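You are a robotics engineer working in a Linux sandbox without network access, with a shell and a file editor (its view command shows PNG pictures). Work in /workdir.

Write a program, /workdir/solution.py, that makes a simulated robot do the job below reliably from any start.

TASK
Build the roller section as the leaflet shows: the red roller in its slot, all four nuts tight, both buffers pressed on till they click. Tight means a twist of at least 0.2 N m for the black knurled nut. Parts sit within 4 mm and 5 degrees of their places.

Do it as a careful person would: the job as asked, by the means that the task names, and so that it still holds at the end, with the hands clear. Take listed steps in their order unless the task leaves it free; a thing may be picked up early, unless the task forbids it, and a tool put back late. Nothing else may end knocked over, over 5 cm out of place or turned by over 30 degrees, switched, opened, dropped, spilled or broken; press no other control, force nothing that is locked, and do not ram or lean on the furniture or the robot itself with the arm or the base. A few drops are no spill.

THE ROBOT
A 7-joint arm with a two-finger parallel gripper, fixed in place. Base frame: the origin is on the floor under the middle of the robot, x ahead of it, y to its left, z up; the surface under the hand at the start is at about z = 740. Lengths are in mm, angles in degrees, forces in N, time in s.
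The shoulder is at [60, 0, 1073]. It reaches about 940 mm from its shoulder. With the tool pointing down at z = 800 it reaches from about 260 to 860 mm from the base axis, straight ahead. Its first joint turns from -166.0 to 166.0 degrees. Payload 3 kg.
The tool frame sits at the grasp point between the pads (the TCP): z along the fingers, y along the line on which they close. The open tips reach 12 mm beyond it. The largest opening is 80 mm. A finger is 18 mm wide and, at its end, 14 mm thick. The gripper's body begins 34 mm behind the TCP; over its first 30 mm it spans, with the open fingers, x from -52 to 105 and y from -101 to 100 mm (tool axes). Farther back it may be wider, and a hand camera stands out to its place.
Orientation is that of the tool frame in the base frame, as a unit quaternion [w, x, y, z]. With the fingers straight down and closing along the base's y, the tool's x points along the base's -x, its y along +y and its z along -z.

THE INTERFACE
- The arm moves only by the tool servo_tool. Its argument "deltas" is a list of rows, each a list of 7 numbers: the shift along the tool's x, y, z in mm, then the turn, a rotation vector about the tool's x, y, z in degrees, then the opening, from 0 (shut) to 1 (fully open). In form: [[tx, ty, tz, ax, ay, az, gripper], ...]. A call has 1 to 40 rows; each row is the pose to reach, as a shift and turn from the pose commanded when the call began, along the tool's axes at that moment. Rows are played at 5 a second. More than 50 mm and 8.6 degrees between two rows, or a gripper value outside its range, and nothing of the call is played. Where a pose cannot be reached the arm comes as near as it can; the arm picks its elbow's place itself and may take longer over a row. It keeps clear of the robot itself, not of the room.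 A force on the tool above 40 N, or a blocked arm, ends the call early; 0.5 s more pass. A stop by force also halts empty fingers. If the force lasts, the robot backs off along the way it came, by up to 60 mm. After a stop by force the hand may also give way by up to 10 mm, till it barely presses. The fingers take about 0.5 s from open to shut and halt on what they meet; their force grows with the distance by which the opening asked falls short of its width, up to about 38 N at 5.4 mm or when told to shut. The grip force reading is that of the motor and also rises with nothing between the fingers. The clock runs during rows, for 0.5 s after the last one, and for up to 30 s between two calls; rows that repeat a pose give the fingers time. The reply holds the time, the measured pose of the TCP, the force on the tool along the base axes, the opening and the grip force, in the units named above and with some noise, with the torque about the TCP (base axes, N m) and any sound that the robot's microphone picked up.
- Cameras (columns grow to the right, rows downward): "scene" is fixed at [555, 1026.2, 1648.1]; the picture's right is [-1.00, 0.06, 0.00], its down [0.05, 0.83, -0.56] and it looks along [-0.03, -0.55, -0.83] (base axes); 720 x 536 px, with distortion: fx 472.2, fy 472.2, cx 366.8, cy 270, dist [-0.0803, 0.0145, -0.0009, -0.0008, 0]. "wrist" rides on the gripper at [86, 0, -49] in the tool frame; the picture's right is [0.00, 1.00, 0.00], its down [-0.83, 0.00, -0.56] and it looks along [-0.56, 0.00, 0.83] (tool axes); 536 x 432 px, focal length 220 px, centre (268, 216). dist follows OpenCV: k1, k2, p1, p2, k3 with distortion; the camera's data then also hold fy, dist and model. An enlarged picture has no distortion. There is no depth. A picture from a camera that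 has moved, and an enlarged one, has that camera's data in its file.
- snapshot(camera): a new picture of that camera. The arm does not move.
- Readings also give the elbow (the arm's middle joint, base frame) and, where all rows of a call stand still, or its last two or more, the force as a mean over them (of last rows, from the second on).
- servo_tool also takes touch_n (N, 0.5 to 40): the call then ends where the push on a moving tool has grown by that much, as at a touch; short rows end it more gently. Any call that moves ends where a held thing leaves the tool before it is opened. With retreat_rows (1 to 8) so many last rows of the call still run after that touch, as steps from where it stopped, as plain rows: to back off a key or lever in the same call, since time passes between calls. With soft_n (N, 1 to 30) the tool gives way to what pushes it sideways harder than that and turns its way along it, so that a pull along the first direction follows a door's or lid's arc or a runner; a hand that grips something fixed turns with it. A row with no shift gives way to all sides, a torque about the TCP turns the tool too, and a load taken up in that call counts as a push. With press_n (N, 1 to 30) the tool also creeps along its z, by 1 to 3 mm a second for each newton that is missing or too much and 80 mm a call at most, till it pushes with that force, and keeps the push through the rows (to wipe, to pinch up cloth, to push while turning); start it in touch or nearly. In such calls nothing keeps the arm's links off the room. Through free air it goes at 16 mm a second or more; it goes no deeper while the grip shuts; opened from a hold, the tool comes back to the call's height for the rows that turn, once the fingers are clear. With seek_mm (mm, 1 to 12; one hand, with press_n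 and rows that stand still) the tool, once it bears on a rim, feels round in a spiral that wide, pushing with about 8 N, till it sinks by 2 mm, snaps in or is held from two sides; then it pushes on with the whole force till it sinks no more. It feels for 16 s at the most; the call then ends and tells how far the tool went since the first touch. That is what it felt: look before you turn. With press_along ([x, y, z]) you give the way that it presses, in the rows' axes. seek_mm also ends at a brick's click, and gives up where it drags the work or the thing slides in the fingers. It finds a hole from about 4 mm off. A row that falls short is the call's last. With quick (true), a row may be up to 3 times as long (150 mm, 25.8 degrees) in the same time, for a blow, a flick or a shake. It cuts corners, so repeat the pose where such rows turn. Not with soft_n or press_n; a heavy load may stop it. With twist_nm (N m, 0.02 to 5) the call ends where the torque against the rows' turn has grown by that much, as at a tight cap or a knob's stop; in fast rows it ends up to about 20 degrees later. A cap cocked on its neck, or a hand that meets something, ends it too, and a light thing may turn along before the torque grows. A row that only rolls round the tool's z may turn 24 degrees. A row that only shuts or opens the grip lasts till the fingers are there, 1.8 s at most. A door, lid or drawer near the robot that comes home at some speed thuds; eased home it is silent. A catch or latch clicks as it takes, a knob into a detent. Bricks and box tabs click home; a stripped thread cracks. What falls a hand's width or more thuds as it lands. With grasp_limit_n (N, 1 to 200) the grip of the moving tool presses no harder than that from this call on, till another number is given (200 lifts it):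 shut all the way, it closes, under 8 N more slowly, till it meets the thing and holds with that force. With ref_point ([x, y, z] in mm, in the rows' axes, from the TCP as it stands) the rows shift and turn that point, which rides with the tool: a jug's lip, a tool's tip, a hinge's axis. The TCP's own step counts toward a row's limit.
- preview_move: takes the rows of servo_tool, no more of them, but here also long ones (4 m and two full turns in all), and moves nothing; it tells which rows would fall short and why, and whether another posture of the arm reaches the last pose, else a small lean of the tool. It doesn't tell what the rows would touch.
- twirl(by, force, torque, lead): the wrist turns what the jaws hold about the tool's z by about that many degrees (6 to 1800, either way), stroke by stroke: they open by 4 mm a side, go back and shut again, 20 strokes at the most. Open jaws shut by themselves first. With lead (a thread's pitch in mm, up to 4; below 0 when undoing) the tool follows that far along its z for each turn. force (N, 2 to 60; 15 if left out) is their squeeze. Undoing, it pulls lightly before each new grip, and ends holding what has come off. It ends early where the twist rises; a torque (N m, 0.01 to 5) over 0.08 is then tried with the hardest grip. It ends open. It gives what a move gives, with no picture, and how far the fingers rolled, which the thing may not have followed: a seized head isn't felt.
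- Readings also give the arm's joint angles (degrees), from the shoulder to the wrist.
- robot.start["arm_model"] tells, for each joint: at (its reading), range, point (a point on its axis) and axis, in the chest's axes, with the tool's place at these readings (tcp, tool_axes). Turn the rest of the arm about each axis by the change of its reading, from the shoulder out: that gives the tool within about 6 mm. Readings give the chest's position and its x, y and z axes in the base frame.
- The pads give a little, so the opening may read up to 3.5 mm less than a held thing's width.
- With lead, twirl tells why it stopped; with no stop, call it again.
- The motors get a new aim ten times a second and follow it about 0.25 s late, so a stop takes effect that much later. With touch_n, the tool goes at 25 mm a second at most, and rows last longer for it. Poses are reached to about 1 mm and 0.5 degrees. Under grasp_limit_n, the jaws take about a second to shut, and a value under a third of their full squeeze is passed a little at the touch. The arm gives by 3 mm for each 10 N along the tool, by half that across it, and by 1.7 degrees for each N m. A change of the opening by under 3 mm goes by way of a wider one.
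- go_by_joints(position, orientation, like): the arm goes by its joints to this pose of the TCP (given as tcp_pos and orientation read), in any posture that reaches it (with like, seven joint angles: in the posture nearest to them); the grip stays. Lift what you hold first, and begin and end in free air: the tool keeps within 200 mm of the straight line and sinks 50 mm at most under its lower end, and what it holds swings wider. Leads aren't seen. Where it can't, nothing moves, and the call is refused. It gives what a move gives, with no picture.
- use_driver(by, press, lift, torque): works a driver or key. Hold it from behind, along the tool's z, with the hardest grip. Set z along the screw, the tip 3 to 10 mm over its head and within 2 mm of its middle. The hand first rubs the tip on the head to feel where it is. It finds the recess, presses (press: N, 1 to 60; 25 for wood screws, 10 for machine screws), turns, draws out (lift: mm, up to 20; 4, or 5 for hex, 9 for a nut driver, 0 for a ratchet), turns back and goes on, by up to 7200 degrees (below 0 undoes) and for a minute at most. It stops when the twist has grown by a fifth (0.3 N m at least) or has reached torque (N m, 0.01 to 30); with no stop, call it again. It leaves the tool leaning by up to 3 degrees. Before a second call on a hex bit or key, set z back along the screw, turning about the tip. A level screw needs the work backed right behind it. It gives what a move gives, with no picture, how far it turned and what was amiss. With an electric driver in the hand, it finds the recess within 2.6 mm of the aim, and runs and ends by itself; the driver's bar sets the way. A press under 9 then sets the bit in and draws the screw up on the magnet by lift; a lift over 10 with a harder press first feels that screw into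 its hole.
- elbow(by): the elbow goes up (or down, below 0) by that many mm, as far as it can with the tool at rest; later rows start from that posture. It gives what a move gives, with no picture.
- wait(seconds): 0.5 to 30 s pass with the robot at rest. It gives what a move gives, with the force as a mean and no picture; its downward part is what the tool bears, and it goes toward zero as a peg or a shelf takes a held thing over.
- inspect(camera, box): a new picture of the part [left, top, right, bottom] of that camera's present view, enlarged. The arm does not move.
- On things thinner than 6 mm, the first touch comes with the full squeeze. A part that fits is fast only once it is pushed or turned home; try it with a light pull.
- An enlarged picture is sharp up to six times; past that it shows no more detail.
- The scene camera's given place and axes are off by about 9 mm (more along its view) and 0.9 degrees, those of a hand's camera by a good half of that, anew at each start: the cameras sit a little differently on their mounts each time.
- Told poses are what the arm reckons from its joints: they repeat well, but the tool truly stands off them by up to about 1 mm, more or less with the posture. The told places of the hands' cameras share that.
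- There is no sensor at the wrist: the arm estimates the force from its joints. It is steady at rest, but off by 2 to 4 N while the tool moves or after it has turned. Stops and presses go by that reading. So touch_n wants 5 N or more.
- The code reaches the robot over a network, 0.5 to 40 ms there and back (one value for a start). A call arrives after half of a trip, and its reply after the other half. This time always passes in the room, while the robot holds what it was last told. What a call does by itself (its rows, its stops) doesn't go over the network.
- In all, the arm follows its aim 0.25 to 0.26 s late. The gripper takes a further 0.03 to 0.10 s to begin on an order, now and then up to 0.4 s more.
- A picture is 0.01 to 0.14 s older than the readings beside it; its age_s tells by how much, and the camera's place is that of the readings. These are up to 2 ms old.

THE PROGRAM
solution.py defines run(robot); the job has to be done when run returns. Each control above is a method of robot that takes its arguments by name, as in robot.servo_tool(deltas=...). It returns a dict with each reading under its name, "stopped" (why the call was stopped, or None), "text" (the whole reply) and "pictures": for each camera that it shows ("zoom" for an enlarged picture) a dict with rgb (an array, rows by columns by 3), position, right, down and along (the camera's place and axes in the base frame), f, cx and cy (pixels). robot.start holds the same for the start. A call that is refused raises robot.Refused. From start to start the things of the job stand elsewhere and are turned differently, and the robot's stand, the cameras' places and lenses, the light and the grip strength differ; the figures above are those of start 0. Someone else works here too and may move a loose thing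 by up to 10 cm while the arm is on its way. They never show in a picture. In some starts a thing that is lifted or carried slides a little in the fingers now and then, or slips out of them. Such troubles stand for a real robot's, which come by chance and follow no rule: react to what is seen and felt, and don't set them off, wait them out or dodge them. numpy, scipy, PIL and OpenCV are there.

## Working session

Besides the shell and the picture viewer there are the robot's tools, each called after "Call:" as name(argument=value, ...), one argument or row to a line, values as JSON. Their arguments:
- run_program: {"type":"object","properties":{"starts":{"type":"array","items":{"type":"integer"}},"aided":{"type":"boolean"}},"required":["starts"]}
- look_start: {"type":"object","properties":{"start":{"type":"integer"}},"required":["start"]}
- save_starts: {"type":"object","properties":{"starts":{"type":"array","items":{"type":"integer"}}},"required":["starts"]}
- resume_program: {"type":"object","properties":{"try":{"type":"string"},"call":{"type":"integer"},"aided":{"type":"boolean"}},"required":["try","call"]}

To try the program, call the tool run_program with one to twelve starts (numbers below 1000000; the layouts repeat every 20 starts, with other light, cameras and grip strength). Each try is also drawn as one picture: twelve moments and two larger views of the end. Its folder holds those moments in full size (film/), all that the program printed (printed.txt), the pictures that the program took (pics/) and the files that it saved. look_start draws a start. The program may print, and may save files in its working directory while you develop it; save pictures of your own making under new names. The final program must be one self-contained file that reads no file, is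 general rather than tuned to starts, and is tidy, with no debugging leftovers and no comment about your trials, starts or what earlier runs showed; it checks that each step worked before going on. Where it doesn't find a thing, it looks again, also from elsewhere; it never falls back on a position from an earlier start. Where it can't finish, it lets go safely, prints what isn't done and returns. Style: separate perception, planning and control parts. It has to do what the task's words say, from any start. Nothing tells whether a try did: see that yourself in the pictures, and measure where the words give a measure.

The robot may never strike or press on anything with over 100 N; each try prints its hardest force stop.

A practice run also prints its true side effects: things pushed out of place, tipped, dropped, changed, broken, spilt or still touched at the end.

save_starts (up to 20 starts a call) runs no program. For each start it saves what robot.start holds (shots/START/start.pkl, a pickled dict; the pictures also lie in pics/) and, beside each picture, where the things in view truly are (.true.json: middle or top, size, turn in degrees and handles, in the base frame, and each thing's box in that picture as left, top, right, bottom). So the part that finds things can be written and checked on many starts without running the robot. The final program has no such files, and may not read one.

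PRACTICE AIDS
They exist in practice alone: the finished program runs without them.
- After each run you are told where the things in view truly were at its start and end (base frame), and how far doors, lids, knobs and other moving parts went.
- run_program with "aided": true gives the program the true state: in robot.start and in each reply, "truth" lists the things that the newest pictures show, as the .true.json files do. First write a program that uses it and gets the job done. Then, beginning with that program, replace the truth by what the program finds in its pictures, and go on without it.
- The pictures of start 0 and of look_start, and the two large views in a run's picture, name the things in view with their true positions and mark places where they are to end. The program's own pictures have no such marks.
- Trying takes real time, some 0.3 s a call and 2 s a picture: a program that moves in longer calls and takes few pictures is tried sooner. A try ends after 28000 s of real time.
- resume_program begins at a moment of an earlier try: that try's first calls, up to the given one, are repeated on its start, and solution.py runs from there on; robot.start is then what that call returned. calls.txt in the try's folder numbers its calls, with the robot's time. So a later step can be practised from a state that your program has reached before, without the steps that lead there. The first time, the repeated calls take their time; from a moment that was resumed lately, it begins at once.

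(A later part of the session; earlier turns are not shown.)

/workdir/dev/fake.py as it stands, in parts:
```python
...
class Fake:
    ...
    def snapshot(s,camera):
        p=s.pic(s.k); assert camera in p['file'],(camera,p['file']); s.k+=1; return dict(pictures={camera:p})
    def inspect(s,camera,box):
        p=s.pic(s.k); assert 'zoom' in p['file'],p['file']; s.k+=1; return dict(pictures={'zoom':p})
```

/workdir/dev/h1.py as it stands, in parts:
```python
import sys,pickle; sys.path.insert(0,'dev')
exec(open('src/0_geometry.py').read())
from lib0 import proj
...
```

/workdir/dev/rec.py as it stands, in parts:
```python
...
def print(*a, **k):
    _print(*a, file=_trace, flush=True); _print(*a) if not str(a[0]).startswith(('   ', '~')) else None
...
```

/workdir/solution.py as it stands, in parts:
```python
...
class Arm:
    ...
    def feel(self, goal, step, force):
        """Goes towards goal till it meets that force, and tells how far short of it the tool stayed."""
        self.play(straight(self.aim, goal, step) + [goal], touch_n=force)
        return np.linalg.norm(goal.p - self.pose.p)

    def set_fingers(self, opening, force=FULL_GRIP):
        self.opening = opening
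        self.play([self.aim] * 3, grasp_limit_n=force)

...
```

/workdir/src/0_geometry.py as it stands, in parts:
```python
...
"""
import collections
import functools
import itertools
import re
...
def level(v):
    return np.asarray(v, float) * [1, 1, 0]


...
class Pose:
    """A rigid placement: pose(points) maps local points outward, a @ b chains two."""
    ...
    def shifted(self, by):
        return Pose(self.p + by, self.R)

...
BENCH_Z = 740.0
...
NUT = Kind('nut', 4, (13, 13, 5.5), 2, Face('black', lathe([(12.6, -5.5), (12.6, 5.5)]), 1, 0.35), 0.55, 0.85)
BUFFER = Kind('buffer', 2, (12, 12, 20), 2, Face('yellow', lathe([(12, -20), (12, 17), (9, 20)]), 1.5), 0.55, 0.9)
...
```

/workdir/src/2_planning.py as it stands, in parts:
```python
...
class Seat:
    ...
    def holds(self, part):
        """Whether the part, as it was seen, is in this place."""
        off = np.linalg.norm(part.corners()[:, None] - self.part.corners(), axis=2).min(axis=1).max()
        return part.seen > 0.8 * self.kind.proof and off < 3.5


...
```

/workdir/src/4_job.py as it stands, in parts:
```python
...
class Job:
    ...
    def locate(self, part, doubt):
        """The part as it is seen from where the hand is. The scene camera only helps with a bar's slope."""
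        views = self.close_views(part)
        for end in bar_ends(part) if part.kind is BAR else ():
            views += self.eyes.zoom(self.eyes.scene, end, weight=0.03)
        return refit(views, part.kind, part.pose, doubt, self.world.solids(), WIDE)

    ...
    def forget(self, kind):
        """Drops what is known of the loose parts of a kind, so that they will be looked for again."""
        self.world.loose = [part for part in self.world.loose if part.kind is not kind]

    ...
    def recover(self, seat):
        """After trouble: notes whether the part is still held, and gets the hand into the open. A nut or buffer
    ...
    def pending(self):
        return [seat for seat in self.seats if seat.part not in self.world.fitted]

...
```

```bash
cd /workdir && cat src/4_job.py
```

```text
# ======================================================================================
# The job
# ======================================================================================

HIGH_Z, ATTEMPTS = 1110.0, 10
BAR_SEARCH = 0.9 * np.array([0 * X, Y, -Y, X, -X])


class Job:
    def __init__(self, robot):
        self.troubles = (Trouble, robot.Refused)
        self.arm = Arm(robot)
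        self.eyes = Eyes(robot, self.arm)
        self.world, self.grip, self.picked_at = None, None, None
        self.seats, self.started, self.way_made_for = [], None, None
        self.surveys, self.misses = 0, collections.Counter()

    # ---- Getting to know the bench ----

    def begin(self):
        """Finds the frame and the leaflet, reads the leaflet and trues up both cameras on the frame."""
        arm, eyes = self.arm, self.eyes
        arm.opening = FULL_OPENING
        arm.move(Pose((*arm.pose.p[:2], max(HIGH_Z, arm.pose.p[2])), arm.pose.R))
        frame = self.find_frame()
        eyes.bench = frame(grid(np.arange(-450, 450, 20), np.arange(-140, 200, 20), (0,)))
        views, leaflet = [], None
        for second in (False, True):
            views += self.overview(frame, second)
            frame = spot_frame(views[-3], Chart(frame, (300, 300), 4)) or frame
            frame, seen = true_up_wrist(views, frame)
            leaflet = find_leaflet(views, Chart(frame, (500, 500), 6))
            if leaflet and seen > 0.6:
                break
        else:
            raise Trouble('the frame and the leaflet could not both be made out')
        self.world = World(frame, leaflet)
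        red_slot = self.read_leaflet()
        close = []
        for tool in calibration_poses(frame):
            self.travel(tool)
            end = np.sign(frame.local(tool.p)[0]) * grid((110, 215), (-55, 55), (0,))
            close += [eyes.look(eyes.wrist), *eyes.zoom(eyes.wrist, frame(end + Z * 40))]
        self.world.frame, seen = true_up_wrist(views + close, frame)
        if seen < 0.6:
            raise Trouble('the frame could not be measured')
        self.seats = plan_seats(self.world, red_slot)
        self.true_up_scene()
        self.take_stock(views + [eyes.look(eyes.scene)])

    def find_frame(self):
        """Looks for the frame with the scene camera, and failing that with the hand camera from several places."""
        arm, eyes = self.arm, self.eyes
        chart = Chart(upright((400, 0, BENCH_Z)), (700, 1000), 6)
        for azimuth in (None, 0, 40, 80, -40, -80):
            if azimuth is not None:
                arc = np.linspace(heading(arm.pose.p - SHOULDER), azimuth, 4)[1:]
                arm.move(*[tool_pose(SHOULDER * X + 520 * bearing(angle) + Z * HIGH_Z, angle + 180) for angle in arc])
            for camera in (eyes.scene, eyes.wrist):
                frame = spot_frame(eyes.look(camera), chart)
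                if frame:
                    return frame
        raise Trouble('the frame is nowhere to be seen')

    def overview(self, frame, second):
        views = []
        for tool in overview_poses(frame, second):
            self.travel(tool)
            views.append(self.eyes.look(self.eyes.wrist))
        return views

    def true_up_scene(self):
        eyes, frame = self.eyes, self.world.frame
        self.travel(overview_poses(frame, False)[0])
        views = [eyes.look(eyes.scene)]
        aim_scene(views[0], frame)
        for end in (-1, 1):
            views += eyes.zoom(eyes.scene, frame(grid((30 * end, 225 * end), (-66, 66), (0, 50))))
        true_up_scene(views, frame)

    def read_leaflet(self):
        eyes, leaflet = self.eyes, self.world.leaflet
        panel = leaflet @ SHEET @ Pose(TOP_VIEW_MIDDLE)
        corners = panel(grid(*[(-half, half) for half in TOP_VIEW_HALF], (0,)))
        for back, rise in ((230, 200), (260, 240), (200, 170)):
            place = panel.p - back * leaflet.y + Z * rise
            self.travel(tool_pose(place, heading(place - SHOULDER) + 345))
            for camera in (eyes.wrist, eyes.scene):
                slot = read_red_slot(eyes.zoom(camera, corners), leaflet)
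                if slot is not None:
                    return slot
        raise Trouble('the leaflet could not be read')

    def take_stock(self, views):
        """Notes where the loose parts and the wooden holders are."""
        world = self.world
        chart = Chart(world.frame, (620, 400), 3)
        world.loose = []
        for kind in KINDS:
            missing = kind.count - sum(part.kind is kind for part in world.fitted)
            world.loose += find_parts(views, kind, missing, chart, world)
        from_above = [view for view in views if view.camera.on_hand]
        world.wood, world.spots = Wood(from_above, chart, world.solids()), open_spots(from_above, chart, world)

    def survey(self):
        """Looks over the whole bench again, every other time from other places."""
        self.surveys += 1
        views = self.overview(self.world.frame, self.surveys % 2 == 0)
        self.world.leaflet = find_leaflet(views, Chart(self.world.frame, (500, 500), 6)) or self.world.leaflet
        self.take_stock(views + [self.eyes.look(self.eyes.scene)])

    # ---- Moving about ----

    def travel(self, goal, step=45):
        arm = self.arm
        load = self.grip and self.grip.load()
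        stops = self.world.route(arm.pose, goal, max(arm.width, arm.opening), load) if self.world else [goal]
        if stops:
            arm.move(*stops, step=min(step, 30) if load else step)
        arm.raise_elbow()

    def close_views(self, part):
        """Enlarged views of a part from where the hand is; a bar gets a whole view and one for each end."""
        eyes, corners = self.eyes, part.corners()
        if part.kind is not BAR:
            return eyes.zoom(eyes.wrist, corners)
        return [eyes.look(eyes.wrist), *[view for end in bar_ends(part) for view in eyes.zoom(eyes.wrist, end)]]

    def locate(self, part, doubt):
        """The part as it is seen from where the hand is. The scene camera only helps with a bar's slope."""
        views = self.close_views(part)
        for end in bar_ends(part) if part.kind is BAR else ():
            views += self.eyes.zoom(self.eyes.scene, end, weight=0.03)
        return refit(views, part.kind, part.pose, doubt, self.world.solids(), WIDE)

    def inspect(self, part):
        """The part as it is seen from two places close by, or None."""
        world, views = self.world, []
        self.arm.opening = FULL_OPENING
        for tool in inspection_poses(world, part):
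            self.travel(tool)
            views += self.close_views(part)
        found = measure(views, part, world)
        found.views = views
        return found if found.seen >= part.kind.proof else None

    # ---- Picking up ----

    def find_part(self, seat):
        """The loose part that is to go into the seat, measured from close by."""
        world = self.world
        if not any(part.kind is seat.kind for part in world.loose):
            self.survey()
        part = choose_part(world, seat, self.arm.pose)
        if not part:
            raise Trouble(f'no loose {seat.kind.name} is in sight')
        self.examine(part)
        return part

    def fetch(self, part, seat):
        """Gets the part into the hand, or at least into a better place."""
        ways = [(plan_pick, self.take), (plan_freeing, self.lay_in_the_open)]
        if part.kind is NUT:
            ways.insert(1, (plan_sliding, self.slide_out))
        elif part.kind is BAR:
            ways.append((plan_pull, self.pull_clear))
        for planner, action in ways:
            plan = planner(self.world, part, seat, self.arm.pose)
            if plan:
                return action(part, plan)
        self.forget(part.kind)
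        raise Trouble(f'the hand has no room to take the {part.kind.name}')

    def take(self, part, grasp):
        arm = self.arm
        self.grasp(part, grasp)
        self.world.loose.remove(part)
        self.grip, self.picked_at = Grip(part, grasp.hold), arm.pose
        arm.move(arm.pose.shifted(Z * 25), step=10)
        if part.kind is BAR:
            arm.move(arm.pose.shifted(Z * 45), step=20)

    def lay_in_the_open(self, part, plan):
        """Moves a part that lies awkwardly to where the hand can take it properly."""
        grasp, rest = plan
        self.take(part, grasp)
        self.arm.feel(self.line_up(rest).shifted(-Z * 2), 2, 7)
        self.let_go()
        self.world.loose.append(rest.part)

    def examine(self, part):
        """Measures a loose part from close by."""
        found = self.inspect(part)
        if not found or self.world.doubtful(found):
            self.world.phantoms.append(part)
            self.lose_track(part)
        part.pose, part.seen, part.views = found.pose, found.seen, found.views

    def forget(self, kind):
        """Drops what is known of the loose parts of a kind, so that they will be looked for again."""
        self.world.loose = [part for part in self.world.loose if part.kind is not kind]

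    def lose_track(self, part):
        self.forget(part.kind)
        raise Trouble(f'the {part.kind.name} is not where it was')

    def grasp(self, part, grasp):
        """Goes down to the part, takes a last look and grips it."""
        arm = self.arm
        self.travel(backed(grasp.tool, STANDOFF))
        arm.opening = grasp.opening
        tool = arm.feel(backed(grasp.tool, 24), 20, 10) < 3 and self.last_look(part, grasp.tool)
        there = tool and arm.feel(tool, 4, 7) < 2.5
        if there:
            arm.set_fingers(0)
        if not there or abs(arm.width - grasp.hold.width) > 3.8:
            self.world.failed_grasps.append(grasp.tool)
            arm.set_fingers(grasp.opening)
            arm.move(backed(grasp.tool, STANDOFF), step=20)
            self.lose_track(part)

    def last_look(self, part, tool):
        """The grasp corrected by one more picture, or None if the part has gone."""
        view, solids = self.eyes.look(self.eyes.wrist), self.world.solids(without=part)
        if refit([view], part.kind, part.pose, (1.5, 1.5, 0.3), solids, NARROW).seen < 0.8 * part.kind.proof:
            return None
        found = refit(part.views + [view], part.kind, part.pose, (3, 3, 0.3), solids, NARROW)
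        return tool.shifted(found.pose.p - part.pose.p)

    def pull_clear(self, bar, plan):
        """Pulls a bar out by its end to where its middle can be gripped."""
        arm, (grasp, stops) = self.arm, plan
        self.grasp(bar, grasp)
        try:
            for stop in stops:
                if arm.feel(stop, 5, 15) > 6:
                    raise Trouble('the bar caught on something')
        finally:
            arm.set_fingers(grasp.opening + 8)
            arm.move(arm.pose.shifted(Z * STANDOFF), step=20)
            self.survey()

    def slide_out(self, nut, plan):
        """Puts the shut fingers lightly on a nut, and slides it out of its corner or tips it over."""
        arm, (tool, shift, lying) = self.arm, plan
        self.travel(backed(tool, STANDOFF))
        arm.set_fingers(0)
        if arm.feel(backed(tool, 10), 20, 10) < 3 and arm.feel(backed(tool, -4), 2, 6) < 7:
            touch = arm.pose.shifted(-1.2 * Z)
            arm.feel(touch, 1, 15)
            arm.feel(touch.shifted(shift), 2, 20)
            nut.pose = lying
        arm.move(backed(arm.pose, STANDOFF), step=20)

    # ---- Putting in ----

    def measure_grip(self):
        """Sees how the part sits in the fingers now."""
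        arm, grip = self.arm, self.grip
        if arm.width < grip.width / 2:
            raise Trouble(f'the {grip.kind.name} has left the fingers')
        found = self.locate(Part(grip.kind, arm.pose @ grip.tool.inverse()), (0.7, 4, 2))
        if found.seen < 0.6 * grip.kind.proof:
            self.put_back()
            raise Trouble(f'the {grip.kind.name} cannot be made out in the fingers')
        grip.tool = found.pose.inverse() @ arm.pose

    def line_up(self, seat):
        """Brings the part over its seat, and returns the tool's pose that would seat it."""
        arm, rise, goal = self.arm, Z * (seat.entry + 7), None
        for looks in range(5):
            earlier, goal = goal, plan_placing(self.world, seat, self.grip, arm.pose)
            if not goal:
                self.put_back()
                raise Trouble(f'the {seat.kind.name} sits badly in the fingers')
            if apart(arm.pose, goal.shifted(rise)) > 30:
                self.travel(goal.shifted(rise + Z * 12))
                if arm.feel(goal.shifted(rise), 10, 10) > 8:
                    self.put_back()
                    raise Trouble(f'something is in the way over the place of {seat.name}')
            arm.settle(goal.shifted(rise))
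            if earlier and apart(earlier, goal, max(seat.kind.half)) < 2 * looks:
                return goal
            self.measure_grip()
        raise Trouble(f'the {seat.kind.name} keeps shifting in the fingers')

    def place(self, seat):
        """Lowers the part into its seat and lets go."""
        self.arm.clicked = False
        goal = self.line_up(seat)
        lower = {BAR: self.lower_bar, NUT: self.lower_nut, BUFFER: self.lower_buffer}.get(seat.kind, self.lower_roller)
        if not lower(goal, seat):
            self.misses[seat] += 1
            self.arm.move(goal.shifted(Z * (seat.entry + 10)), step=8)
            if self.misses[seat] % (len(BAR_SEARCH) if seat.kind is BAR else 2) == 0:
                self.put_back()
            raise Trouble(f'{seat.name} did not go down into its place')
        self.let_go()

    def lower_roller(self, goal, seat):
        return self.arm.feel(goal.shifted(Z * 12), 5, 7) < 3 and self.arm.feel(goal, 2, 7) < 4

    def lower_bar(self, goal, seat):
        """Goes down onto the studs, aiming a little differently after each miss, and then on past the hubs."""
        arm, frame = self.arm, self.world.frame
        goal = goal.shifted(frame.R @ BAR_SEARCH[self.misses[seat] % len(BAR_SEARCH)])
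        if arm.feel(goal.shifted(Z * 10), 2, 7) > 2:
            return False
        self.measure_grip()
        holes = seat.pose.local((arm.pose @ self.grip.tool.inverse())([X * STUD_X, -X * STUD_X]))
        if holes[:, 2].max() > seat.entry - 4:
            return False
        outward = 0.6 * unit(level(seat.pose.p - frame.p))
        arm.feel(goal.shifted(outward + Z * 9), 1, 7)
        arm.feel(goal.shifted(outward + Z * 4), 1, 7)
        return True

    def make_way(self, bar_seat):
        """Slides each roller away from the bar's side, or else the bar may come to rest on its hub."""
        arm = self.arm
        seats = [seat for seat in self.seats if seat.kind in ROLLERS]
        for seat in sorted(seats, key=lambda seat: np.linalg.norm(seat.pose.p - arm.pose.p)):
            arm.opening = FULL_OPENING
            tool = plan_making_way(self.world, seat, bar_seat, arm.pose)
            if tool:
                self.travel(tool, step=20)
                arm.set_fingers(0, LIGHT_GRIP)
                missing = arm.width < DRUM_LENGTH - 8
                arm.set_fingers(FULL_OPENING)
                if missing:
                    self.world.fitted.remove(seat.part)
                    self.lose_track(seat.part)
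        arm.move(arm.aim.shifted(Z * 45), step=20)
        self.way_made_for = bar_seat

    def lower_nut(self, goal, seat):
        if self.arm.feel(goal, 1.5, 6) > 2.5:
            self.arm.press(8, seek_mm=4)
        return self.arm.pose.p[2] - goal.p[2] < 2.5

    def lower_buffer(self, goal, seat):
        """Slips the buffer over its pin. It is let go before it clicks, since a rigid grip could work it loose."""
        arm, rise = self.arm, 7
        if arm.feel(goal.shifted(Z * rise), 1.5, 7) > 6:
            arm.press(8, seek_mm=4)
        return arm.pose.p[2] - goal.p[2] < rise + 6

    def let_go(self):
        self.arm.set_fingers(self.grip.release)
        self.grip = None
        self.arm.move(self.arm.pose.shifted(Z * 20), self.arm.pose.shifted(Z * 60), step=15)

    def put_back(self):
        """Sets the held part down where it was taken from."""
        kind = self.grip.kind
        self.travel(self.picked_at.shifted(Z * STANDOFF))
        self.arm.feel(self.picked_at, 3, 7)
        self.let_go()
        self.forget(kind)

    # ---- Making fast ----

    def find_on_post(self, seat, over):
        """From the tool pose over, sees that the nut or buffer is on its stud or pin, and how high it still sits."""
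        self.travel(over)
        found = self.locate(Part(seat.kind, seat.part.pose.shifted(Z * 4)), (0.7, 4, 3))
        off = found.pose.p - seat.part.pose.p
        self.started = seat if found.seen > 0.8 * seat.kind.proof and np.linalg.norm(level(off)) < 3 else None
        if not self.started:
            self.forget(seat.kind)
            raise Trouble(f'{seat.name} is not on its post')
        return off[2]

    def tighten(self, seat):
        """Runs the nut down its whole thread, and turns on till the fingers have slipped on it three times."""
        arm, opening = self.arm, 2 * NUT.half[0] + 6
        down = tool_pose(seat.part.pose.p + Z * 11, heading(seat.pose.p - SHOULDER) + ROLL_MIDDLE + 105)
        height = self.find_on_post(seat, down.shifted(Z * 52))
        left, slips = np.clip(height + 1.5, 0, NUT_TRAVEL), 0
        arm.opening = opening
        arm.settle(down.shifted(Z * 21))
        if arm.feel(down.shifted(Z * left), 3, 7) > 2.5:
            arm.move(down.shifted(Z * 67), step=15)
            raise Trouble(f'the fingers do not fit round {seat.name}')
        if height < 3 and not arm.tug():
            arm.move(down.shifted(Z * 67), step=15)
            self.world.loose.append(Part(NUT, seat.part.pose.turned(X * 180), 1.0, sided=True))
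            self.started = None
            raise Trouble(f'{seat.name} has not taken the thread, so it is to be turned over')
        gently = False
        for _ in range(30):
            turned, slipped = arm.wind(down.shifted(Z * max(left - 0.3, 0)), opening, gently)
            left, slips = left - THREAD_PITCH * turned / 360, (slips + 1) * slipped
            gently = slipped or (left < -0.5 and not gently)
            if slips == 3 or left < -4:
                break
        arm.move(arm.aim.shifted(Z * 20), arm.aim.shifted(Z * 60), step=15)
        turned_past_the_end = left < -4 and height < 2
        if slips < 3 and not turned_past_the_end:
            raise Trouble(f'{seat.name} did not come tight')

    def press_home(self, seat):
        """Presses on the buffer's top with shut fingers till it clicks."""
        arm = self.arm
        top = tool_pose(seat.pose.p + Z * (BUFFER.half[2] + TIP), heading(seat.pose.p - SHOULDER) + ROLL_MIDDLE + 45)
        self.find_on_post(seat, top.shifted(Z * 45))
        arm.set_fingers(0)
        arm.feel(top.shifted(Z * 12), 5, 7)
        arm.feel(top.shifted(-Z * 4), 1.5, 12)
        for force in (18, 28):
            if not arm.clicked:
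                arm.press(force)
        arm.move(top.shifted(Z * 15), top.shifted(Z * 45), step=15)
        arm.set_fingers(FULL_OPENING / 2)
        if not arm.clicked:
            raise Trouble(f'{seat.name} did not click')

    def check(self, seat):
        """Looks whether the part is in its place, and if it does not seem so, looks again from elsewhere."""
        found = self.locate(seat.part, (2, 2, 3))
        if not seat.holds(found):
            found = self.inspect(seat.part)
        if not found or not seat.holds(found):
            self.forget(seat.kind)
            if found and seat is not self.started:
                self.world.loose.append(found)
            raise Trouble(f'{seat.name} is not in its place')
        self.world.fitted.append(seat.part)

    def bring(self, seat):
        """Fetches a part and puts it in, unless one has already fallen into place."""
        for moves in itertools.count():
            if self.grip:
                return self.place(seat)
            if moves == 4:
                raise Trouble(f'the {seat.kind.name} could not be taken up')
            part = self.find_part(seat)
            if seat.holds(part) and not part.sided:
                return self.world.loose.remove(part)
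            self.fetch(part, seat)

    def install(self, seat):
        """Fits one part; one that is already on its stud or pin is only made fast."""
        if seat.kind is BAR and seat is not self.way_made_for:
            self.make_way(seat)
        if seat is not self.started:
            self.bring(seat)
        if seat.kind is NUT:
            self.tighten(seat)
        elif seat.kind is BUFFER:
            self.press_home(seat)
        self.check(seat)

    def recover(self, seat):
        """After trouble: notes whether the part is still held, and gets the hand into the open. A nut or buffer
        that was lost close by its post may have dropped onto it."""
        arm = self.arm
        arm.set_fingers(arm.opening)
        if self.grip and arm.width < self.grip.width / 2:
            self.forget(self.grip.kind)
            self.grip = None
            if seat.kind in (NUT, BUFFER) and np.linalg.norm(level(arm.pose.p - seat.pose.p)) < 15:
                self.started = seat
        lowest = BENCH_Z + 130
        if arm.pose.p[2] < lowest:
            arm.feel(Pose((*arm.pose.p[:2], lowest), arm.pose.R), 10, 25)

    def pending(self):
        return [seat for seat in self.seats if seat.part not in self.world.fitted]

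    def build(self):
        try:
            self.begin()
        except self.troubles as trouble:
            print(f'looking round: {trouble}')
            self.begin()
        failures = collections.Counter()
        while self.pending():
            seat = self.pending()[0]
            try:
                self.install(seat)
            except self.troubles as trouble:
                print(f'{seat.name}: {trouble}')
                self.recover(seat)
                failures[seat] += 1
                if failures[seat] == ATTEMPTS:
                    raise Trouble(f'{seat.name} could not be fitted') from trouble

    def withdraw(self):
        """Sets down whatever is still held and takes the hand away from the work."""
        try:
            if self.grip:
                self.put_back()
            if self.world:
                self.travel(overview_poses(self.world.frame, False)[0])
        except self.troubles:
            if self.grip:
                self.arm.feel(Pose((*self.arm.pose.p[:2], BENCH_Z), self.arm.pose.R), 5, 7)
                self.arm.set_fingers(self.grip.release)
            self.arm.feel(self.arm.pose.shifted(Z * 100), 10, 25)


def run(robot):
    job = Job(robot)
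    try:
        job.build()
        print('The roller section is built.')
    except job.troubles as trouble:
        print(f'Stopped: {trouble}. Not done: {", ".join(seat.name for seat in job.pending()) or "everything"}.')
    finally:
        job.withdraw()
```

```bash
cd /workdir && cat src/3_control.py
```

```text
# ======================================================================================
# Control
# ======================================================================================

ROLL_STEP, STROKE, RETURN_LIFT = 23.9, 167.0, 12.0
# The pads slip on a nut at about 0.0145 N m for each N of grip, so this grip tightens it well without harm.
LIGHT_GRIP, WINDING_GRIP, FULL_GRIP = 12, 30, 200


class Arm:
    """Moves the tool and keeps the latest readings. pose is where the tool is, aim where it was last told to be."""

    def __init__(self, robot):
        self.robot = robot
        self.opening, self.clicked = robot.start['gripper_width'], False
        self.note(robot.start)

    def note(self, reply):
        w, x, y, z = reply['orientation']
        self.aim = self.pose = self.reading = Pose(reply['tcp_pos'], Rotation.from_quat([x, y, z, w]).as_matrix())
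        self.width, self.elbow = reply['gripper_width'], np.array(reply['elbow'])
        self.stopped = reply['stopped']
        for sound in re.findall(r'snap|click|pop', ' '.join(re.findall(r'heard:.*', reply['text']))):
            self.clicked = sound != 'pop'

    def play(self, poses, **guards):
        """Plays the poses as rows and tells whether nothing stopped them."""
        while poses:
            rows = []
            for pose in poses[:40]:
                row = [*self.aim.local(pose.p), *rotvec(self.aim.R.T @ pose.R), min(self.opening / FULL_OPENING, 1)]
                if np.linalg.norm(row[3:6]) > 170:
                    break
                rows.append([float(value) for value in row])
            self.note(self.robot.servo_tool(deltas=rows, **guards))
            if self.stopped and 'left the tool' in self.stopped:
                raise Trouble('the part slipped out of the fingers')
            if self.stopped:
                return False
            last, poses = poses[len(rows) - 1], poses[len(rows):]
            if apart(self.pose, last) < 1.8:
                self.aim = last.shifted(0.25 * (self.pose.p - last.p)).turned(0.25 * rotvec(self.pose.R @ last.R.T))
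        return True

    def move(self, *stops, step=45.0, rest=1):
        """Goes through free air by way of the stops, and rests for so many rows at the last. With the tool
        aslant the elbow drifts to the side, so then it is raised again every few rows."""
        aslant = max(map(slant, (self.aim, *stops))) > 27
        poses = [pose for a, b in zip((self.aim, *stops), stops) for pose in straight(a, b, step, 6 if aslant else 8)]
        poses += [stops[-1]] * rest
        batch = 12 if aslant else len(poses)
        for first in range(0, len(poses), batch):
            if first:
                self.raise_elbow()
            if not self.play(poses[first:first + batch]):
                raise Trouble(f'a move was stopped: {self.stopped}')
        if apart(self.pose, stops[-1]) > 12:
            raise Trouble('a move fell short')

    def settle(self, goal):
        """Goes to goal as exactly as the arm can."""
        for _ in range(2):
            self.move(goal, step=15, rest=2)
            if apart(self.pose, goal) < 1.2:
                break

    def feel(self, goal, step, force):
        """Goes towards goal till it meets that force, and tells how far short of it the tool stayed."""
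        self.play(straight(self.aim, goal, step) + [goal], touch_n=force)
        return np.linalg.norm(goal.p - self.pose.p)

    def set_fingers(self, opening, force=FULL_GRIP):
        self.opening = opening
        self.play([self.aim] * 3, grasp_limit_n=force)

    def press(self, force, **search):
        """Pushes straight down with that force."""
        self.play([self.aim] * 8, press_n=force, press_along=(self.aim.R.T @ -Z).tolist(), **search)

    def wind(self, start, opening, gently=False):
        """One clockwise stroke of the wrist: grips at start, turns, opens and turns back, lifted clear of the pins.
        Returns how far it turned and, for a gentle stroke, whether the pads rode up on the knurls of a nut that
        would not follow."""
        self.opening, slipped = 0, False
        self.play([start] * 3, grasp_limit_n=WINDING_GRIP)
        if gently:
            widths = [self.width]
            while len(widths) < 20 and not slipped:
                self.roll([3])
                widths.append(self.width)
                slipped = min(widths[-2:]) - min(widths) > 0.25
            self.roll(np.linspace(0, 1.3 * KNURL_PITCH, 8))
        else:
            self.roll([*np.arange(ROLL_STEP, STROKE, ROLL_STEP), STROKE], twist_nm=1.0)
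        turned, self.opening = wrap(heading(start.x) - heading(self.aim.x), 90), opening
        back = np.linspace(0, -turned, int(abs(turned) / ROLL_STEP) + 2)
        if not self.roll([0, 0, *back, -turned, -turned], RETURN_LIFT * np.r_[0, 0, np.ones(len(back)), 0.4, 0]):
            raise Trouble(f'a move was stopped: {self.stopped}')
        return turned, slipped

    def tug(self):
        """Grips what is between the fingers, pulls lightly and lets go. Tells whether it held."""
        start, opening = self.aim, self.opening
        self.set_fingers(0)
        held = self.feel(start.shifted(Z * 8), 1, 7) > 3
        self.feel(start, 1, 7)
        self.set_fingers(opening)
        return held

    def roll(self, angles, lifts=0, **guards):
        steps = [Pose(-Z * lift, turn(Z * angle)) for angle, lift in np.broadcast(angles, lifts)]
        return self.play([self.aim @ step for step in steps], **guards)

    def raise_elbow(self):
        """Brings the elbow back up if it has drifted to the side."""
        model = posture(self.pose)
        if model and model[0][2] - self.elbow[2] > 6:
            self.note(self.robot.elbow(by=float(model[0][2] - self.elbow[2])))


class Eyes:
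    """Takes pictures with the scene camera and the hand camera."""

    def __init__(self, robot, arm):
        self.robot, self.arm = robot, arm
        self.scene = Camera('scene', robot.start['pictures']['scene'])
        self.wrist = Camera('wrist', robot.start['pictures']['wrist'])
        self.wrist.learn_mount(self.wrist.picture, arm.reading)
        self.bench = np.array([r * bearing(a) + Z * BENCH_Z for r in range(500, 950, 30) for a in range(-60, 90, 3)])

    def view(self, camera, picture, weight=1.0):
        if camera.on_hand:
            camera.learn_mount(picture, self.arm.reading)
            self.arm.pose = camera.tool_at(picture)
        hand = hand_solids(self.arm.pose, self.arm.width)
        blockers = hand[:1] + hand[len(HAND_BODY):] if camera.on_hand else hand
        return View(camera, picture, told_pose(picture), blockers, weight)

    def look(self, camera):
        view = self.view(camera, self.robot.snapshot(camera=camera.name)['pictures'][camera.name])
        view.balance(self.bench)
        return view

    def zoom(self, camera, points, weight=1.0):
        """An enlarged view of the points and a little round them, in a list that is empty if they are out of sight."""
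        told = (self.arm.pose @ camera.mount).shifted(camera.offset) if camera.on_hand else told_pose(camera.picture)
        whole = View(camera, camera.picture, told, [])
        points = points[whole.shows(points)]
        if not len(points):
            return []
        pixels, border = whole.project(points), 14 * whole.scale(points)[:, None]
        low, high = (pixels - border).min(axis=0), (pixels + border).max(axis=0)
        size = whole.size * np.clip(((high - low) / whole.size).max(), 1 / 5.5, 1)
        corner = np.clip((low + high - size) / 2, 0, whole.size - size)
        box = [int(value) for value in (*corner, *(corner + size))]
        return [self.view(camera, self.robot.inspect(camera=camera.name, box=box)['pictures']['zoom'], weight)]
```

View /workdir/runs/067_start227/film.png

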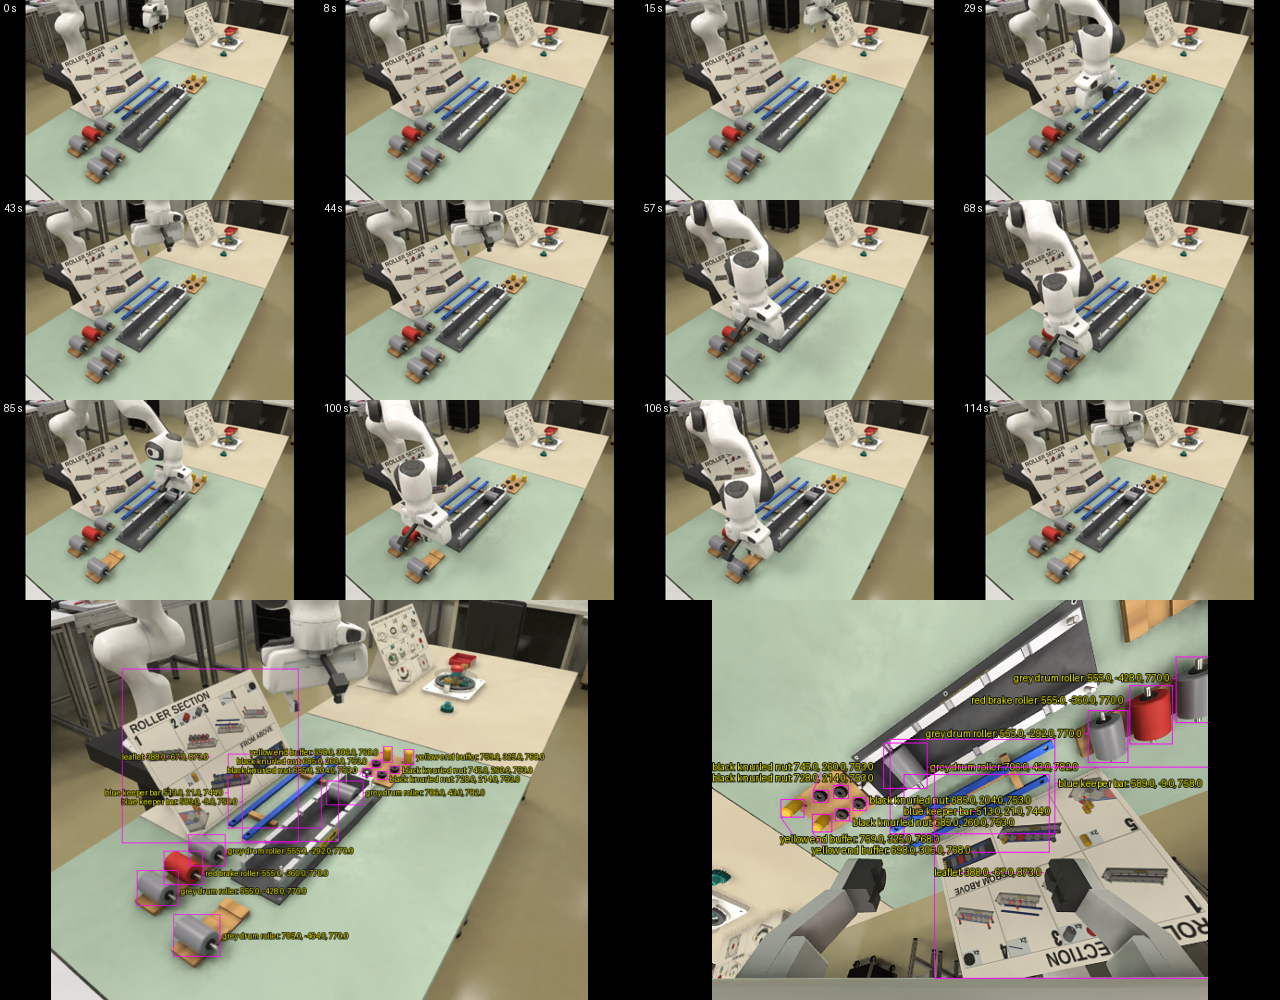

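```bash
cd /workdir && cat dev/mk.sh && head -30 src/0_geometry.py && python - <<'E'
import re
p='src/4_job.py'
s=open(p).read()
old=s[s.index('    def recover(self, seat):'):s.index('    def pending(self):')]
new='''    def recover(self, seat):
        """After trouble: notes whether the part is still held, and gets the hand into the open. The part may
        slip out during this too. A nut or buffer that was lost close by its post may have dropped onto it."""
        arm, lowest = self.arm, BENCH_Z + 130
        for _ in range(3):
            try:
                arm.set_fingers(arm.opening)
                if self.grip and arm.width < self.grip.width / 2:
                    self.forget(self.grip.kind)
                    self.grip = None
                    if seat.kind in (NUT, BUFFER) and np.linalg.norm(level(arm.pose.p - seat.pose.p)) < 15:
                        self.started = seat
                if arm.pose.p[2] < lowest:
                    arm.feel(Pose((*arm.pose.p[:2], lowest), arm.pose.R), 10, 25)
                return
            except self.troubles as trouble:
                print(f'{seat.name}: {trouble}')

'''
s=s.replace(old,new)
old='''            if self.grip:
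                self.arm.feel(Pose((*self.arm.pose.p[:2], BENCH_Z), self.arm.pose.R), 5, 7)
                self.arm.set_fingers(self.grip.release)
'''
new='''            if self.grip:
                with contextlib.suppress(Trouble):
                    self.arm.feel(Pose((*self.arm.pose.p[:2], BENCH_Z), self.arm.pose.R), 5, 7)
                self.arm.set_fingers(self.grip.release)
'''
assert old in s
s=s.replace(old,new)
open(p,'w').write(s)
p='src/0_geometry.py'
s=open(p).read()
assert 'import collections\n' in s
s=s.replace('import collections\n','import collections\nimport contextlib\n')
open(p,'w').write(s)
E
dev/mk.sh - - 2 && tail -30 solution.py
```

```text
#!/bin/bash
# usage: dev/mk.sh [run call] [stop_after_n_seats]
cd /workdir; ./build.sh dev/rec.py
if [ -n "$1" ] && [ "$1" != "-" ]; then echo "RESUME = ('$1', $2)" >> solution.py; fi
if [ -n "$3" ]; then cat >> solution.py <<F
_inst0 = Job.install
def _inst(self, seat):
    if len(self.world.fitted) >= $3: _save(self); raise SystemError('dev stop')
    return _inst0(self, seat)
Job.install = _inst
F
fi
python3 -c "import ast;ast.parse(open('/workdir/solution.py').read())"
"""Builds the roller section: five rollers, two keeper bars, four nuts and two buffers.

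The file has five parts: geometry (poses and the kit's dimensions), perception,
planning, control, and the job that ties them together.
Lengths are in mm, angles in degrees, forces in N.
"""
import collections
import functools
import itertools
import re

import cv2
import numpy as np
from scipy.spatial.transform import Rotation

# ======================================================================================
# Geometry
# ======================================================================================

X, Y, Z = np.eye(3)


class Trouble(Exception):
    """A step did not work out."""


def unit(v):
    v = np.asarray(v, float)
    return v / np.maximum(np.linalg.norm(v, axis=-1, keepdims=True), 1e-9)

2065 solution.py
    def persistent_load(s, n): return globals()[n]
_CLS = {k for k, v in list(globals().items()) if isinstance(v, type) and v.__module__ == Job.__module__}
_fetch0, _begin0, _tight0 = Job.find_part, Job.begin, Job.tighten
RESUME = None
def _save(job):
    n = len(REC.log) - 1 + (RESUME[1] if RESUME else 0)
    with open(f'state_{n}.pkl', 'wb') as f: _P(f).dump({k: v for k, v in job.__dict__.items() if k != 'troubles'})
    print('~ state', n)
def _fetch(self, seat):
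    _save(self); return _fetch0(self, seat)
def _begin(self):
    if not RESUME: return _begin0(self)
def _init(self, robot, _i=Job.__init__):
    if not RESUME: return _i(self, robot)
    import glob as _g
    self.__dict__.update(_U(open(_g.glob(f'/workdir/runs/{RESUME[0]}/state_{RESUME[1]}.pkl')[0], 'rb')).load())
    self.troubles = (Trouble, robot.Refused)
    self.arm.clicked = False
    w = self.world
    if w.wood.gaps.ndim == 2:
        broad = cv2.morphologyEx((w.wood.gaps <= 0).astype(np.uint8), cv2.MORPH_OPEN, np.ones((1, 7))) > 0
        w.wood.gaps = np.dstack([w.wood.chart.gaps(broad), w.wood.gaps])
    for p in self.world.loose: p.sided = p.sided or p.kind is BUFFER
Job.find_part, Job.begin, Job.__init__ = _fetch, _begin, _init
Part.sided = False
_inst0 = Job.install
def _inst(self, seat):
    if len(self.world.fitted) >= 2: _save(self); raise SystemError('dev stop')
    return _inst0(self, seat)
Job.install = _inst
```

Call:
run_program(
  starts=[227],
)

```text
start 227: the program ran to its end; ended at 134 s after 70 calls; force stops 0; side effects: none; picture: runs/068_start227/film.png
truly, at the start (base frame, mm): grey drum roller middle [555.0, -428.0, 770.0], turned 90.0 degrees; grey drum roller middle [555.0, -292.0, 770.0], turned 90.0 degrees; grey drum roller middle [705.0, -464.0, 770.0], turned 90.0 degrees; red brake roller middle [555.0, -360.0, 770.0], turned 90.0 degrees; grey drum roller middle [705.0, -396.0, 770.0], turned 90.0 degrees; blue keeper bar middle [589.0, -9.0, 758.0], turned 90.0 degrees; blue keeper bar middle [513.0, 21.0, 744.0], turned 91.0 degrees; black knurled nut middle [728.0, 214.0, 753.0], turned 95.0 degrees; black knurled nut middle [745.0, 260.0, 753.0], turned 90.0 degrees; yellow end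 buffer middle [759.0, 325.0, 768.0], turned 90.0 degrees; black knurled nut middle [685.0, 204.0, 753.0], turned 90.0 degrees; black knurled nut middle [685.0, 260.0, 753.0], turned 90.0 degrees; yellow end buffer middle [698.0, 306.0, 768.0], turned 112.0 degrees; leaflet middle [388.0, -67.0, 873.0], turned 90.0 degrees
truly, at the end (base frame, mm): grey drum roller middle [555.0, -428.0, 770.0], turned 90.0 degrees; grey drum roller middle [555.0, -292.0, 770.0], turned 90.0 degrees; grey drum roller middle [705.0, -464.0, 770.0], turned 90.0 degrees; red brake roller middle [705.0, -21.0, 782.0], turned 90.0 degrees; grey drum roller middle [705.0, 43.0, 782.0], turned 90.0 degrees; blue keeper bar middle [589.0, -9.0, 758.0], turned 90.0 degrees; blue keeper bar middle [513.0, 21.0, 744.0], turned 91.0 degrees; black knurled nut middle [728.0, 214.0, 753.0], turned 95.0 degrees; black knurled nut middle [745.0, 260.0, 753.0], turned 90.0 degrees; yellow end buffer middle [759.0, 325.0, 768.0], turned 90.0 degrees; black knurled nut middle [685.0, 204.0, 753.0], turned 90.0 degrees; black knurled nut middle [685.0, 260.0, 753.0], turned 90.0 degrees; yellow end buffer middle [698.0, 306.0, 768.0], turned 112.0 degrees; leaflet middle [388.0, -67.0, 873.0], turned 90.0 degrees
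Traceback (most recent call last):
  File "solution.py", line 1989, in run
    try: _run(REC)
         ~~~~^^^^^
  File "solution.py", line 1955, in run
    job.build()
    ~~~~~~~~~^^
  File "solution.py", line 1929, in build
    self.install(seat)
    ~~~~~~~~~~~~^^^^^^
  File "solution.py", line 2068, in _inst
    if len(self.world.fitted) >= 2: _save(self); raise SystemError('dev stop')
                                                 ^^^^^^^^^^^^^^^^^^^^^^^^^^^^^
SystemError: dev stop

real time 85.66900420188904
```

```bash
cd /workdir && cat > solution.py <<'E'
def run(robot):
    print(robot.start['text'])
    for cam in ('scene','wrist'):
        r = robot.snapshot(camera=cam)
        print([t for t in r.get('truth', []) if 'roller' in str(t)])
    robot.inspect(camera='wrist', box=[150,200,400,420])
E
ls runs/067_start227 runs/067_start227/pics | head -60
```

```text
runs/067_start227:
calls.txt
film
film.png
pics
printed.txt
solution.py

runs/067_start227/pics:
000_scene.json
000_scene.png
000_wrist.json
000_wrist.png
002_scene.json
002_scene.png
005_wrist.json
005_wrist.png
008_wrist.json
008_wrist.png
011_wrist.json
011_wrist.png
014_zoom.json
014_zoom.png
016_wrist.json
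016_wrist.png
017_zoom.json
017_zoom.png
021_wrist.json
021_wrist.png
022_zoom.json
022_zoom.png
024_wrist.json
024_wrist.png
025_zoom.json
025_zoom.png
028_wrist.json
028_wrist.png
029_zoom.json
029_zoom.png
032_scene.json
032_scene.png
033_zoom.json
033_zoom.png
034_zoom.json
034_zoom.png
035_scene.json
035_scene.png
038_zoom.json
038_zoom.png
040_zoom.json
040_zoom.png
044_wrist.json
044_wrist.png
053_zoom.json
053_zoom.png
```

Call:
resume_program(
  try="067_start227",
  call=46,
  aided=true,
)

```text
start 227: the program ran to its end; ended at 86 s after 3 calls; force stops 0; side effects: section roller is still touched; picture: runs/069_start227/film.png
truly, at the start (base frame, mm): grey drum roller middle [555.0, -428.0, 770.0], turned 90.0 degrees; grey drum roller middle [555.0, -292.0, 770.0], turned 90.0 degrees; grey drum roller middle [705.0, -464.0, 770.0], turned 90.0 degrees; red brake roller middle [555.0, -360.0, 770.0], turned 90.0 degrees; grey drum roller middle [705.0, -396.0, 770.0], turned 90.0 degrees; blue keeper bar middle [589.0, -9.0, 758.0], turned 90.0 degrees; blue keeper bar middle [513.0, 21.0, 744.0], turned 91.0 degrees; black knurled nut middle [728.0, 214.0, 753.0], turned 95.0 degrees; black knurled nut middle [745.0, 260.0, 753.0], turned 90.0 degrees; yellow end buffer middle [759.0, 325.0, 768.0], turned 90.0 degrees; black knurled nut middle [685.0, 204.0, 753.0], turned 90.0 degrees; black knurled nut middle [685.0, 260.0, 753.0], turned 90.0 degrees; yellow end buffer middle [698.0, 306.0, 768.0], turned 112.0 degrees; leaflet middle [388.0, -67.0, 873.0], turned 90.0 degrees
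truly, at the end (base frame, mm): grey drum roller middle [555.0, -428.0, 770.0], turned 90.0 degrees; grey drum roller middle [555.0, -292.0, 770.0], turned 90.0 degrees; grey drum roller middle [705.0, -464.0, 770.0], turned 90.0 degrees; red brake roller middle [555.0, -360.0, 770.0], turned 90.0 degrees; grey drum roller middle [705.0, 43.0, 782.0], turned 90.0 degrees; blue keeper bar middle [589.0, -9.0, 758.0], turned 90.0 degrees; blue keeper bar middle [513.0, 21.0, 744.0], turned 91.0 degrees; black knurled nut middle [728.0, 214.0, 753.0], turned 95.0 degrees; black knurled nut middle [745.0, 260.0, 753.0], turned 90.0 degrees; yellow end buffer middle [759.0, 325.0, 768.0], turned 90.0 degrees; black knurled nut middle [685.0, 204.0, 753.0], turned 90.0 degrees; black knurled nut middle [685.0, 260.0, 753.0], turned 90.0 degrees; yellow end buffer middle [698.0, 306.0, 768.0], turned 112.0 degrees; leaflet middle [388.0, -67.0, 873.0], turned 90.0 degrees
clock: 86.4
tcp_pos: [705.9, 42.7, 813.8]
orientation: [0.0, 0.711, -0.703, 0.0]
force: [0.1, 1.4, 1.2]
moment: [-0.19, -0.01, -0.09]
gripper_width: 67.3
gripper_force: 33.4
joint angles: [8.5, 37.8, -5.0, 104.4, 4.9, 38.1, -90.0]
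elbow: [317.1, 31.0, 1272.0]
joints allow a turn about the tool's z of: [240.0, -150.0]
chest position: [-0.1, -0.1, 1073.1]
chest axes: [[1.0, 0.0, 0.0], [0.0, 1.0, 0.0], [0.0, 0.0, 1.0]]
stopped in row 4: the force on the tool changed by as much as was asked; the commanded pose now lies on the row's line, as far along as the tool got
[{'name': 'grey drum roller', 'centre': [555.0, -428.0, 770.0], 'size': [48.0, 104.0, 48.0], 'yaw': 90.0, 'tilt': 0, 'foot_top_z': [746.0, 794.0]}, {'name': 'grey drum roller', 'centre': [555.0, -292.0, 770.0], 'size': [48.0, 104.0, 48.0], 'yaw': 90.0, 'tilt': 0, 'foot_top_z': [746.0, 794.0]}, {'name': 'grey drum roller', 'centre': [705.0, -464.0, 770.0], 'size': [48.0, 104.0, 48.0], 'yaw': 90.0, 'tilt': 0, 'foot_top_z': [746.0, 794.0]}, {'name': 'red brake roller', 'centre': [555.0, -360.0, 770.0], 'size': [48.0, 104.0, 48.0], 'yaw': 90.0, 'tilt': 0, 'foot_top_z': [746.0, 794.0]}, {'name': 'grey drum roller', 'centre': [705.0, 43.0, 782.0], 'size': [48.0, 104.0, 48.0], 'yaw': 90.0, 'tilt': 6, 'foot_top_z': [756.0, 808.0]}]
[{'name': 'grey drum roller', 'centre': [555.0, -428.0, 770.0], 'size': [48.0, 104.0, 48.0], 'yaw': 90.0, 'tilt': 0, 'foot_top_z': [746.0, 794.0]}, {'name': 'grey drum roller', 'centre': [555.0, -292.0, 770.0], 'size': [48.0, 104.0, 48.0], 'yaw': 90.0, 'tilt': 0, 'foot_top_z': [746.0, 794.0]}, {'name': 'grey drum roller', 'centre': [705.0, -464.0, 770.0], 'size': [48.0, 104.0, 48.0], 'yaw': 90.0, 'tilt': 0, 'foot_top_z': [746.0, 794.0]}, {'name': 'red brake roller', 'centre': [555.0, -360.0, 770.0], 'size': [48.0, 104.0, 48.0], 'yaw': 90.0, 'tilt': 0, 'foot_top_z': [746.0, 794.0]}, {'name': 'grey drum roller', 'centre': [705.0, 43.0, 782.0], 'size': [48.0, 104.0, 48.0], 'yaw': 90.0, 'tilt': 6, 'foot_top_z': [756.0, 808.0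]}]
```

View /workdir/runs/067_start227/pics/053_zoom.png

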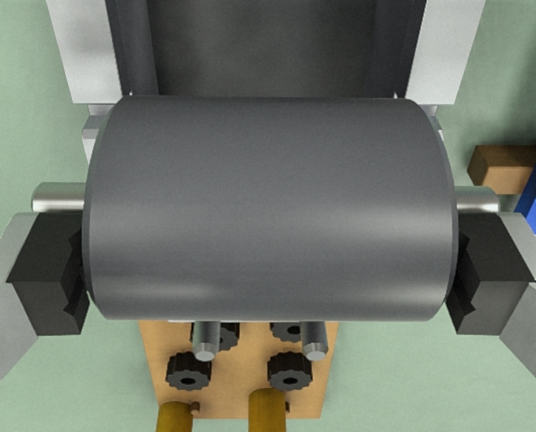

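```bash
cd /workdir && grep -n "def holds" -A14 src/*.py; ls runs/068_start227/*.pkl; python - <<'E'
p='src/4_job.py'
s=open(p).read()
old='''        return self.arm.feel(goal.shifted(Z * 12), 5, 7) < 3 and self.arm.feel(goal, 2, 7) < 4
'''
new='''        """A roller that stops early may only have slid down in the fingers, and be seated all the same."""
        if self.arm.feel(goal.shifted(Z * 12), 5, 7) < 3 and self.arm.feel(goal, 2, 7) < 4:
            return True
        return seat.holds(self.locate(seat.part, (2, 2, 3)))
'''
assert old in s
open(p,'w').write(s.replace(old,new))
E
cat dev/rec.py | head -60
```

```text
src/2_planning.py:227:    def holds(self, part):
src/2_planning.py-228-        """Whether the part, as it was seen, is in this place."""
src/2_planning.py-229-        off = np.linalg.norm(part.corners()[:, None] - self.part.corners(), axis=2).min(axis=1).max()
src/2_planning.py-230-        return part.seen > 0.8 * self.kind.proof and off < 3.5
src/2_planning.py-231-
src/2_planning.py-232-
src/2_planning.py-233-def plan_seats(world, red_slot):
src/2_planning.py-234-    """The leaflet's steps in order. The rollers go in from the buffers' end, and the bar farther from the
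src/2_planning.py-235-    leaflet goes on first."""
src/2_planning.py-236-    frame = world.frame
src/2_planning.py-237-    sides = (-1, 1) if frame.local(world.leaflet.p)[1] > 0 else (1, -1)
src/2_planning.py-238-    nut_z = RAIL_TOP + 2 * BAR.half[2] + NUT.half[2] + NUT_TRAVEL
src/2_planning.py-239-    rollers = [(RED_ROLLER if k == red_slot else GREY_ROLLER, (x, 0, AXLE_Z)) for k, x in enumerate(SLOTS)]
src/2_planning.py-240-    bars = [(BAR, (0, side * RAIL_Y, RAIL_TOP + BAR.half[2])) for side in sides]
src/2_planning.py-241-    nuts = [(NUT, (x, side * RAIL_Y, nut_z)) for side in sides for x in (-STUD_X, STUD_X)]
runs/068_start227/log.pkl
runs/068_start227/state_29.pkl
runs/068_start227/state_49.pkl
runs/068_start227/state_69.pkl


# ---- dev recorder ----
import pickle as _pk, time as _time, traceback as _tb
np.set_printoptions(precision=2, suppress=True, linewidth=200)
_STD = ('clock', 'tcp_pos', 'orientation', 'force', 'moment', 'gripper_width', 'gripper_force', 'joint angles', 'elbow', 'chest position', 'chest axes')
_trace = open('trace.txt', 'w'); _print = print
def print(*a, **k):
    _print(*a, file=_trace, flush=True); _print(*a) if not str(a[0]).startswith(('   ', '~')) else None
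class _Rec:
    def __init__(s, robot):
        s._r = robot; s.start = robot.start; s.Refused = robot.Refused; s.log = [('start', {}, s._slim(robot.start))]; s.t0 = _time.time()
    def _slim(s, r):
        r = dict(r); r['pictures'] = {k: {a: b for a, b in v.items() if a != 'rgb'} for k, v in r.get('pictures', {}).items()}; return r
    def __getattr__(s, name):
        f = getattr(s._r, name)
        def call(**kw):
            r = f(**kw); s.log.append((name, kw, s._slim(r)))
            if name not in ('snapshot', 'inspect'):
                ex = [l for l in r['text'].split('\n') if l.split(':')[0] not in _STD and not l.startswith('joints allow') and not l.startswith('truth')]
                q = r.get('joint angles', [0] * 7)
                print(f"   #{len(s.log)-1} {name[:5]} n={len(kw.get('deltas', []))} { {k: v for k, v in kw.items() if k != 'deltas'} or ''} p={r.get("tcp_pos")} F={r.get("force")} M={r.get("moment")[2]} w={r.get('gripper_width')} q3={q[2]:.0f} q7={q[6]:.0f} t={r.get('clock')} {ex or ''}")
            return r
        return call
_run = run
def run(robot):
    global REC
    REC = _Rec(robot)
    try: _run(REC)
    except Exception: print(_tb.format_exc())
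    finally:
        _pk.dump(REC.log, open('log.pkl', 'wb')); print('real time', _time.time() - REC.t0)


def _spy(name, show):
    f = globals()[name]
    def g(*a, **k):
        t = _time.time(); r = f(*a, **k)
        try: print('~', name, show(r, *a), '(%.1fs)' % (_time.time() - t))
        except Exception as e: print('~', name, 'spy', repr(e))
        return r
    globals()[name] = g
def _pp(p): return f'{p.kind.name} {p.pose.p} x{p.pose.x} z{p.pose.z} seen {p.seen:.2f}'
def _pg(g): return g and f'tool {g.tool.p} yaw/lean {yaw_and_lean(g.tool)} open {g.opening} w {g.hold.width}'
_spy('find_parts', lambda r, *a: ''.join('\n~     ' + _pp(p) for p in r))
_spy('measure', lambda r, *a: _pp(r))
_pp0 = plan_pick
_spy('plan_pick', lambda r, *a: _pg(r)); _pp1 = plan_pick
def plan_pick(*a): return (_pp1 if len(a) == 4 else _pp0)(*a)
_spy('plan_pull', lambda r, *a: r and (_pg(r[0]), [s.p for s in r[1]]))
_spy('fit_frame', lambda r, v, *a: (r[0].p, heading(r[0].x), r[1], v[0].camera.correction.p, rotvec(v[0].camera.correction.R)))
_spy('find_leaflet', lambda r, *a: r and (r.p, heading(r.x)))
def _spym(name, after=None):
    f = getattr(Job, name)
    def g(self, *a, **k):
        print('~ ==', name, getattr(a[0], 'name', '') if a else '', 'real %.0f' % (_time.time() - REC.t0)); r = f(self, *a, **k)
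        if after: print('~', name, after(self))
        return r
    setattr(Job, name, g)
for _n in ('find_part', 'lay_in_the_open', 'place', 'tighten', 'survey', 'pull_clear', 'slide_out', 'put_back', 'recover', 'make_way', 'press_home'): _spym(_n)
```

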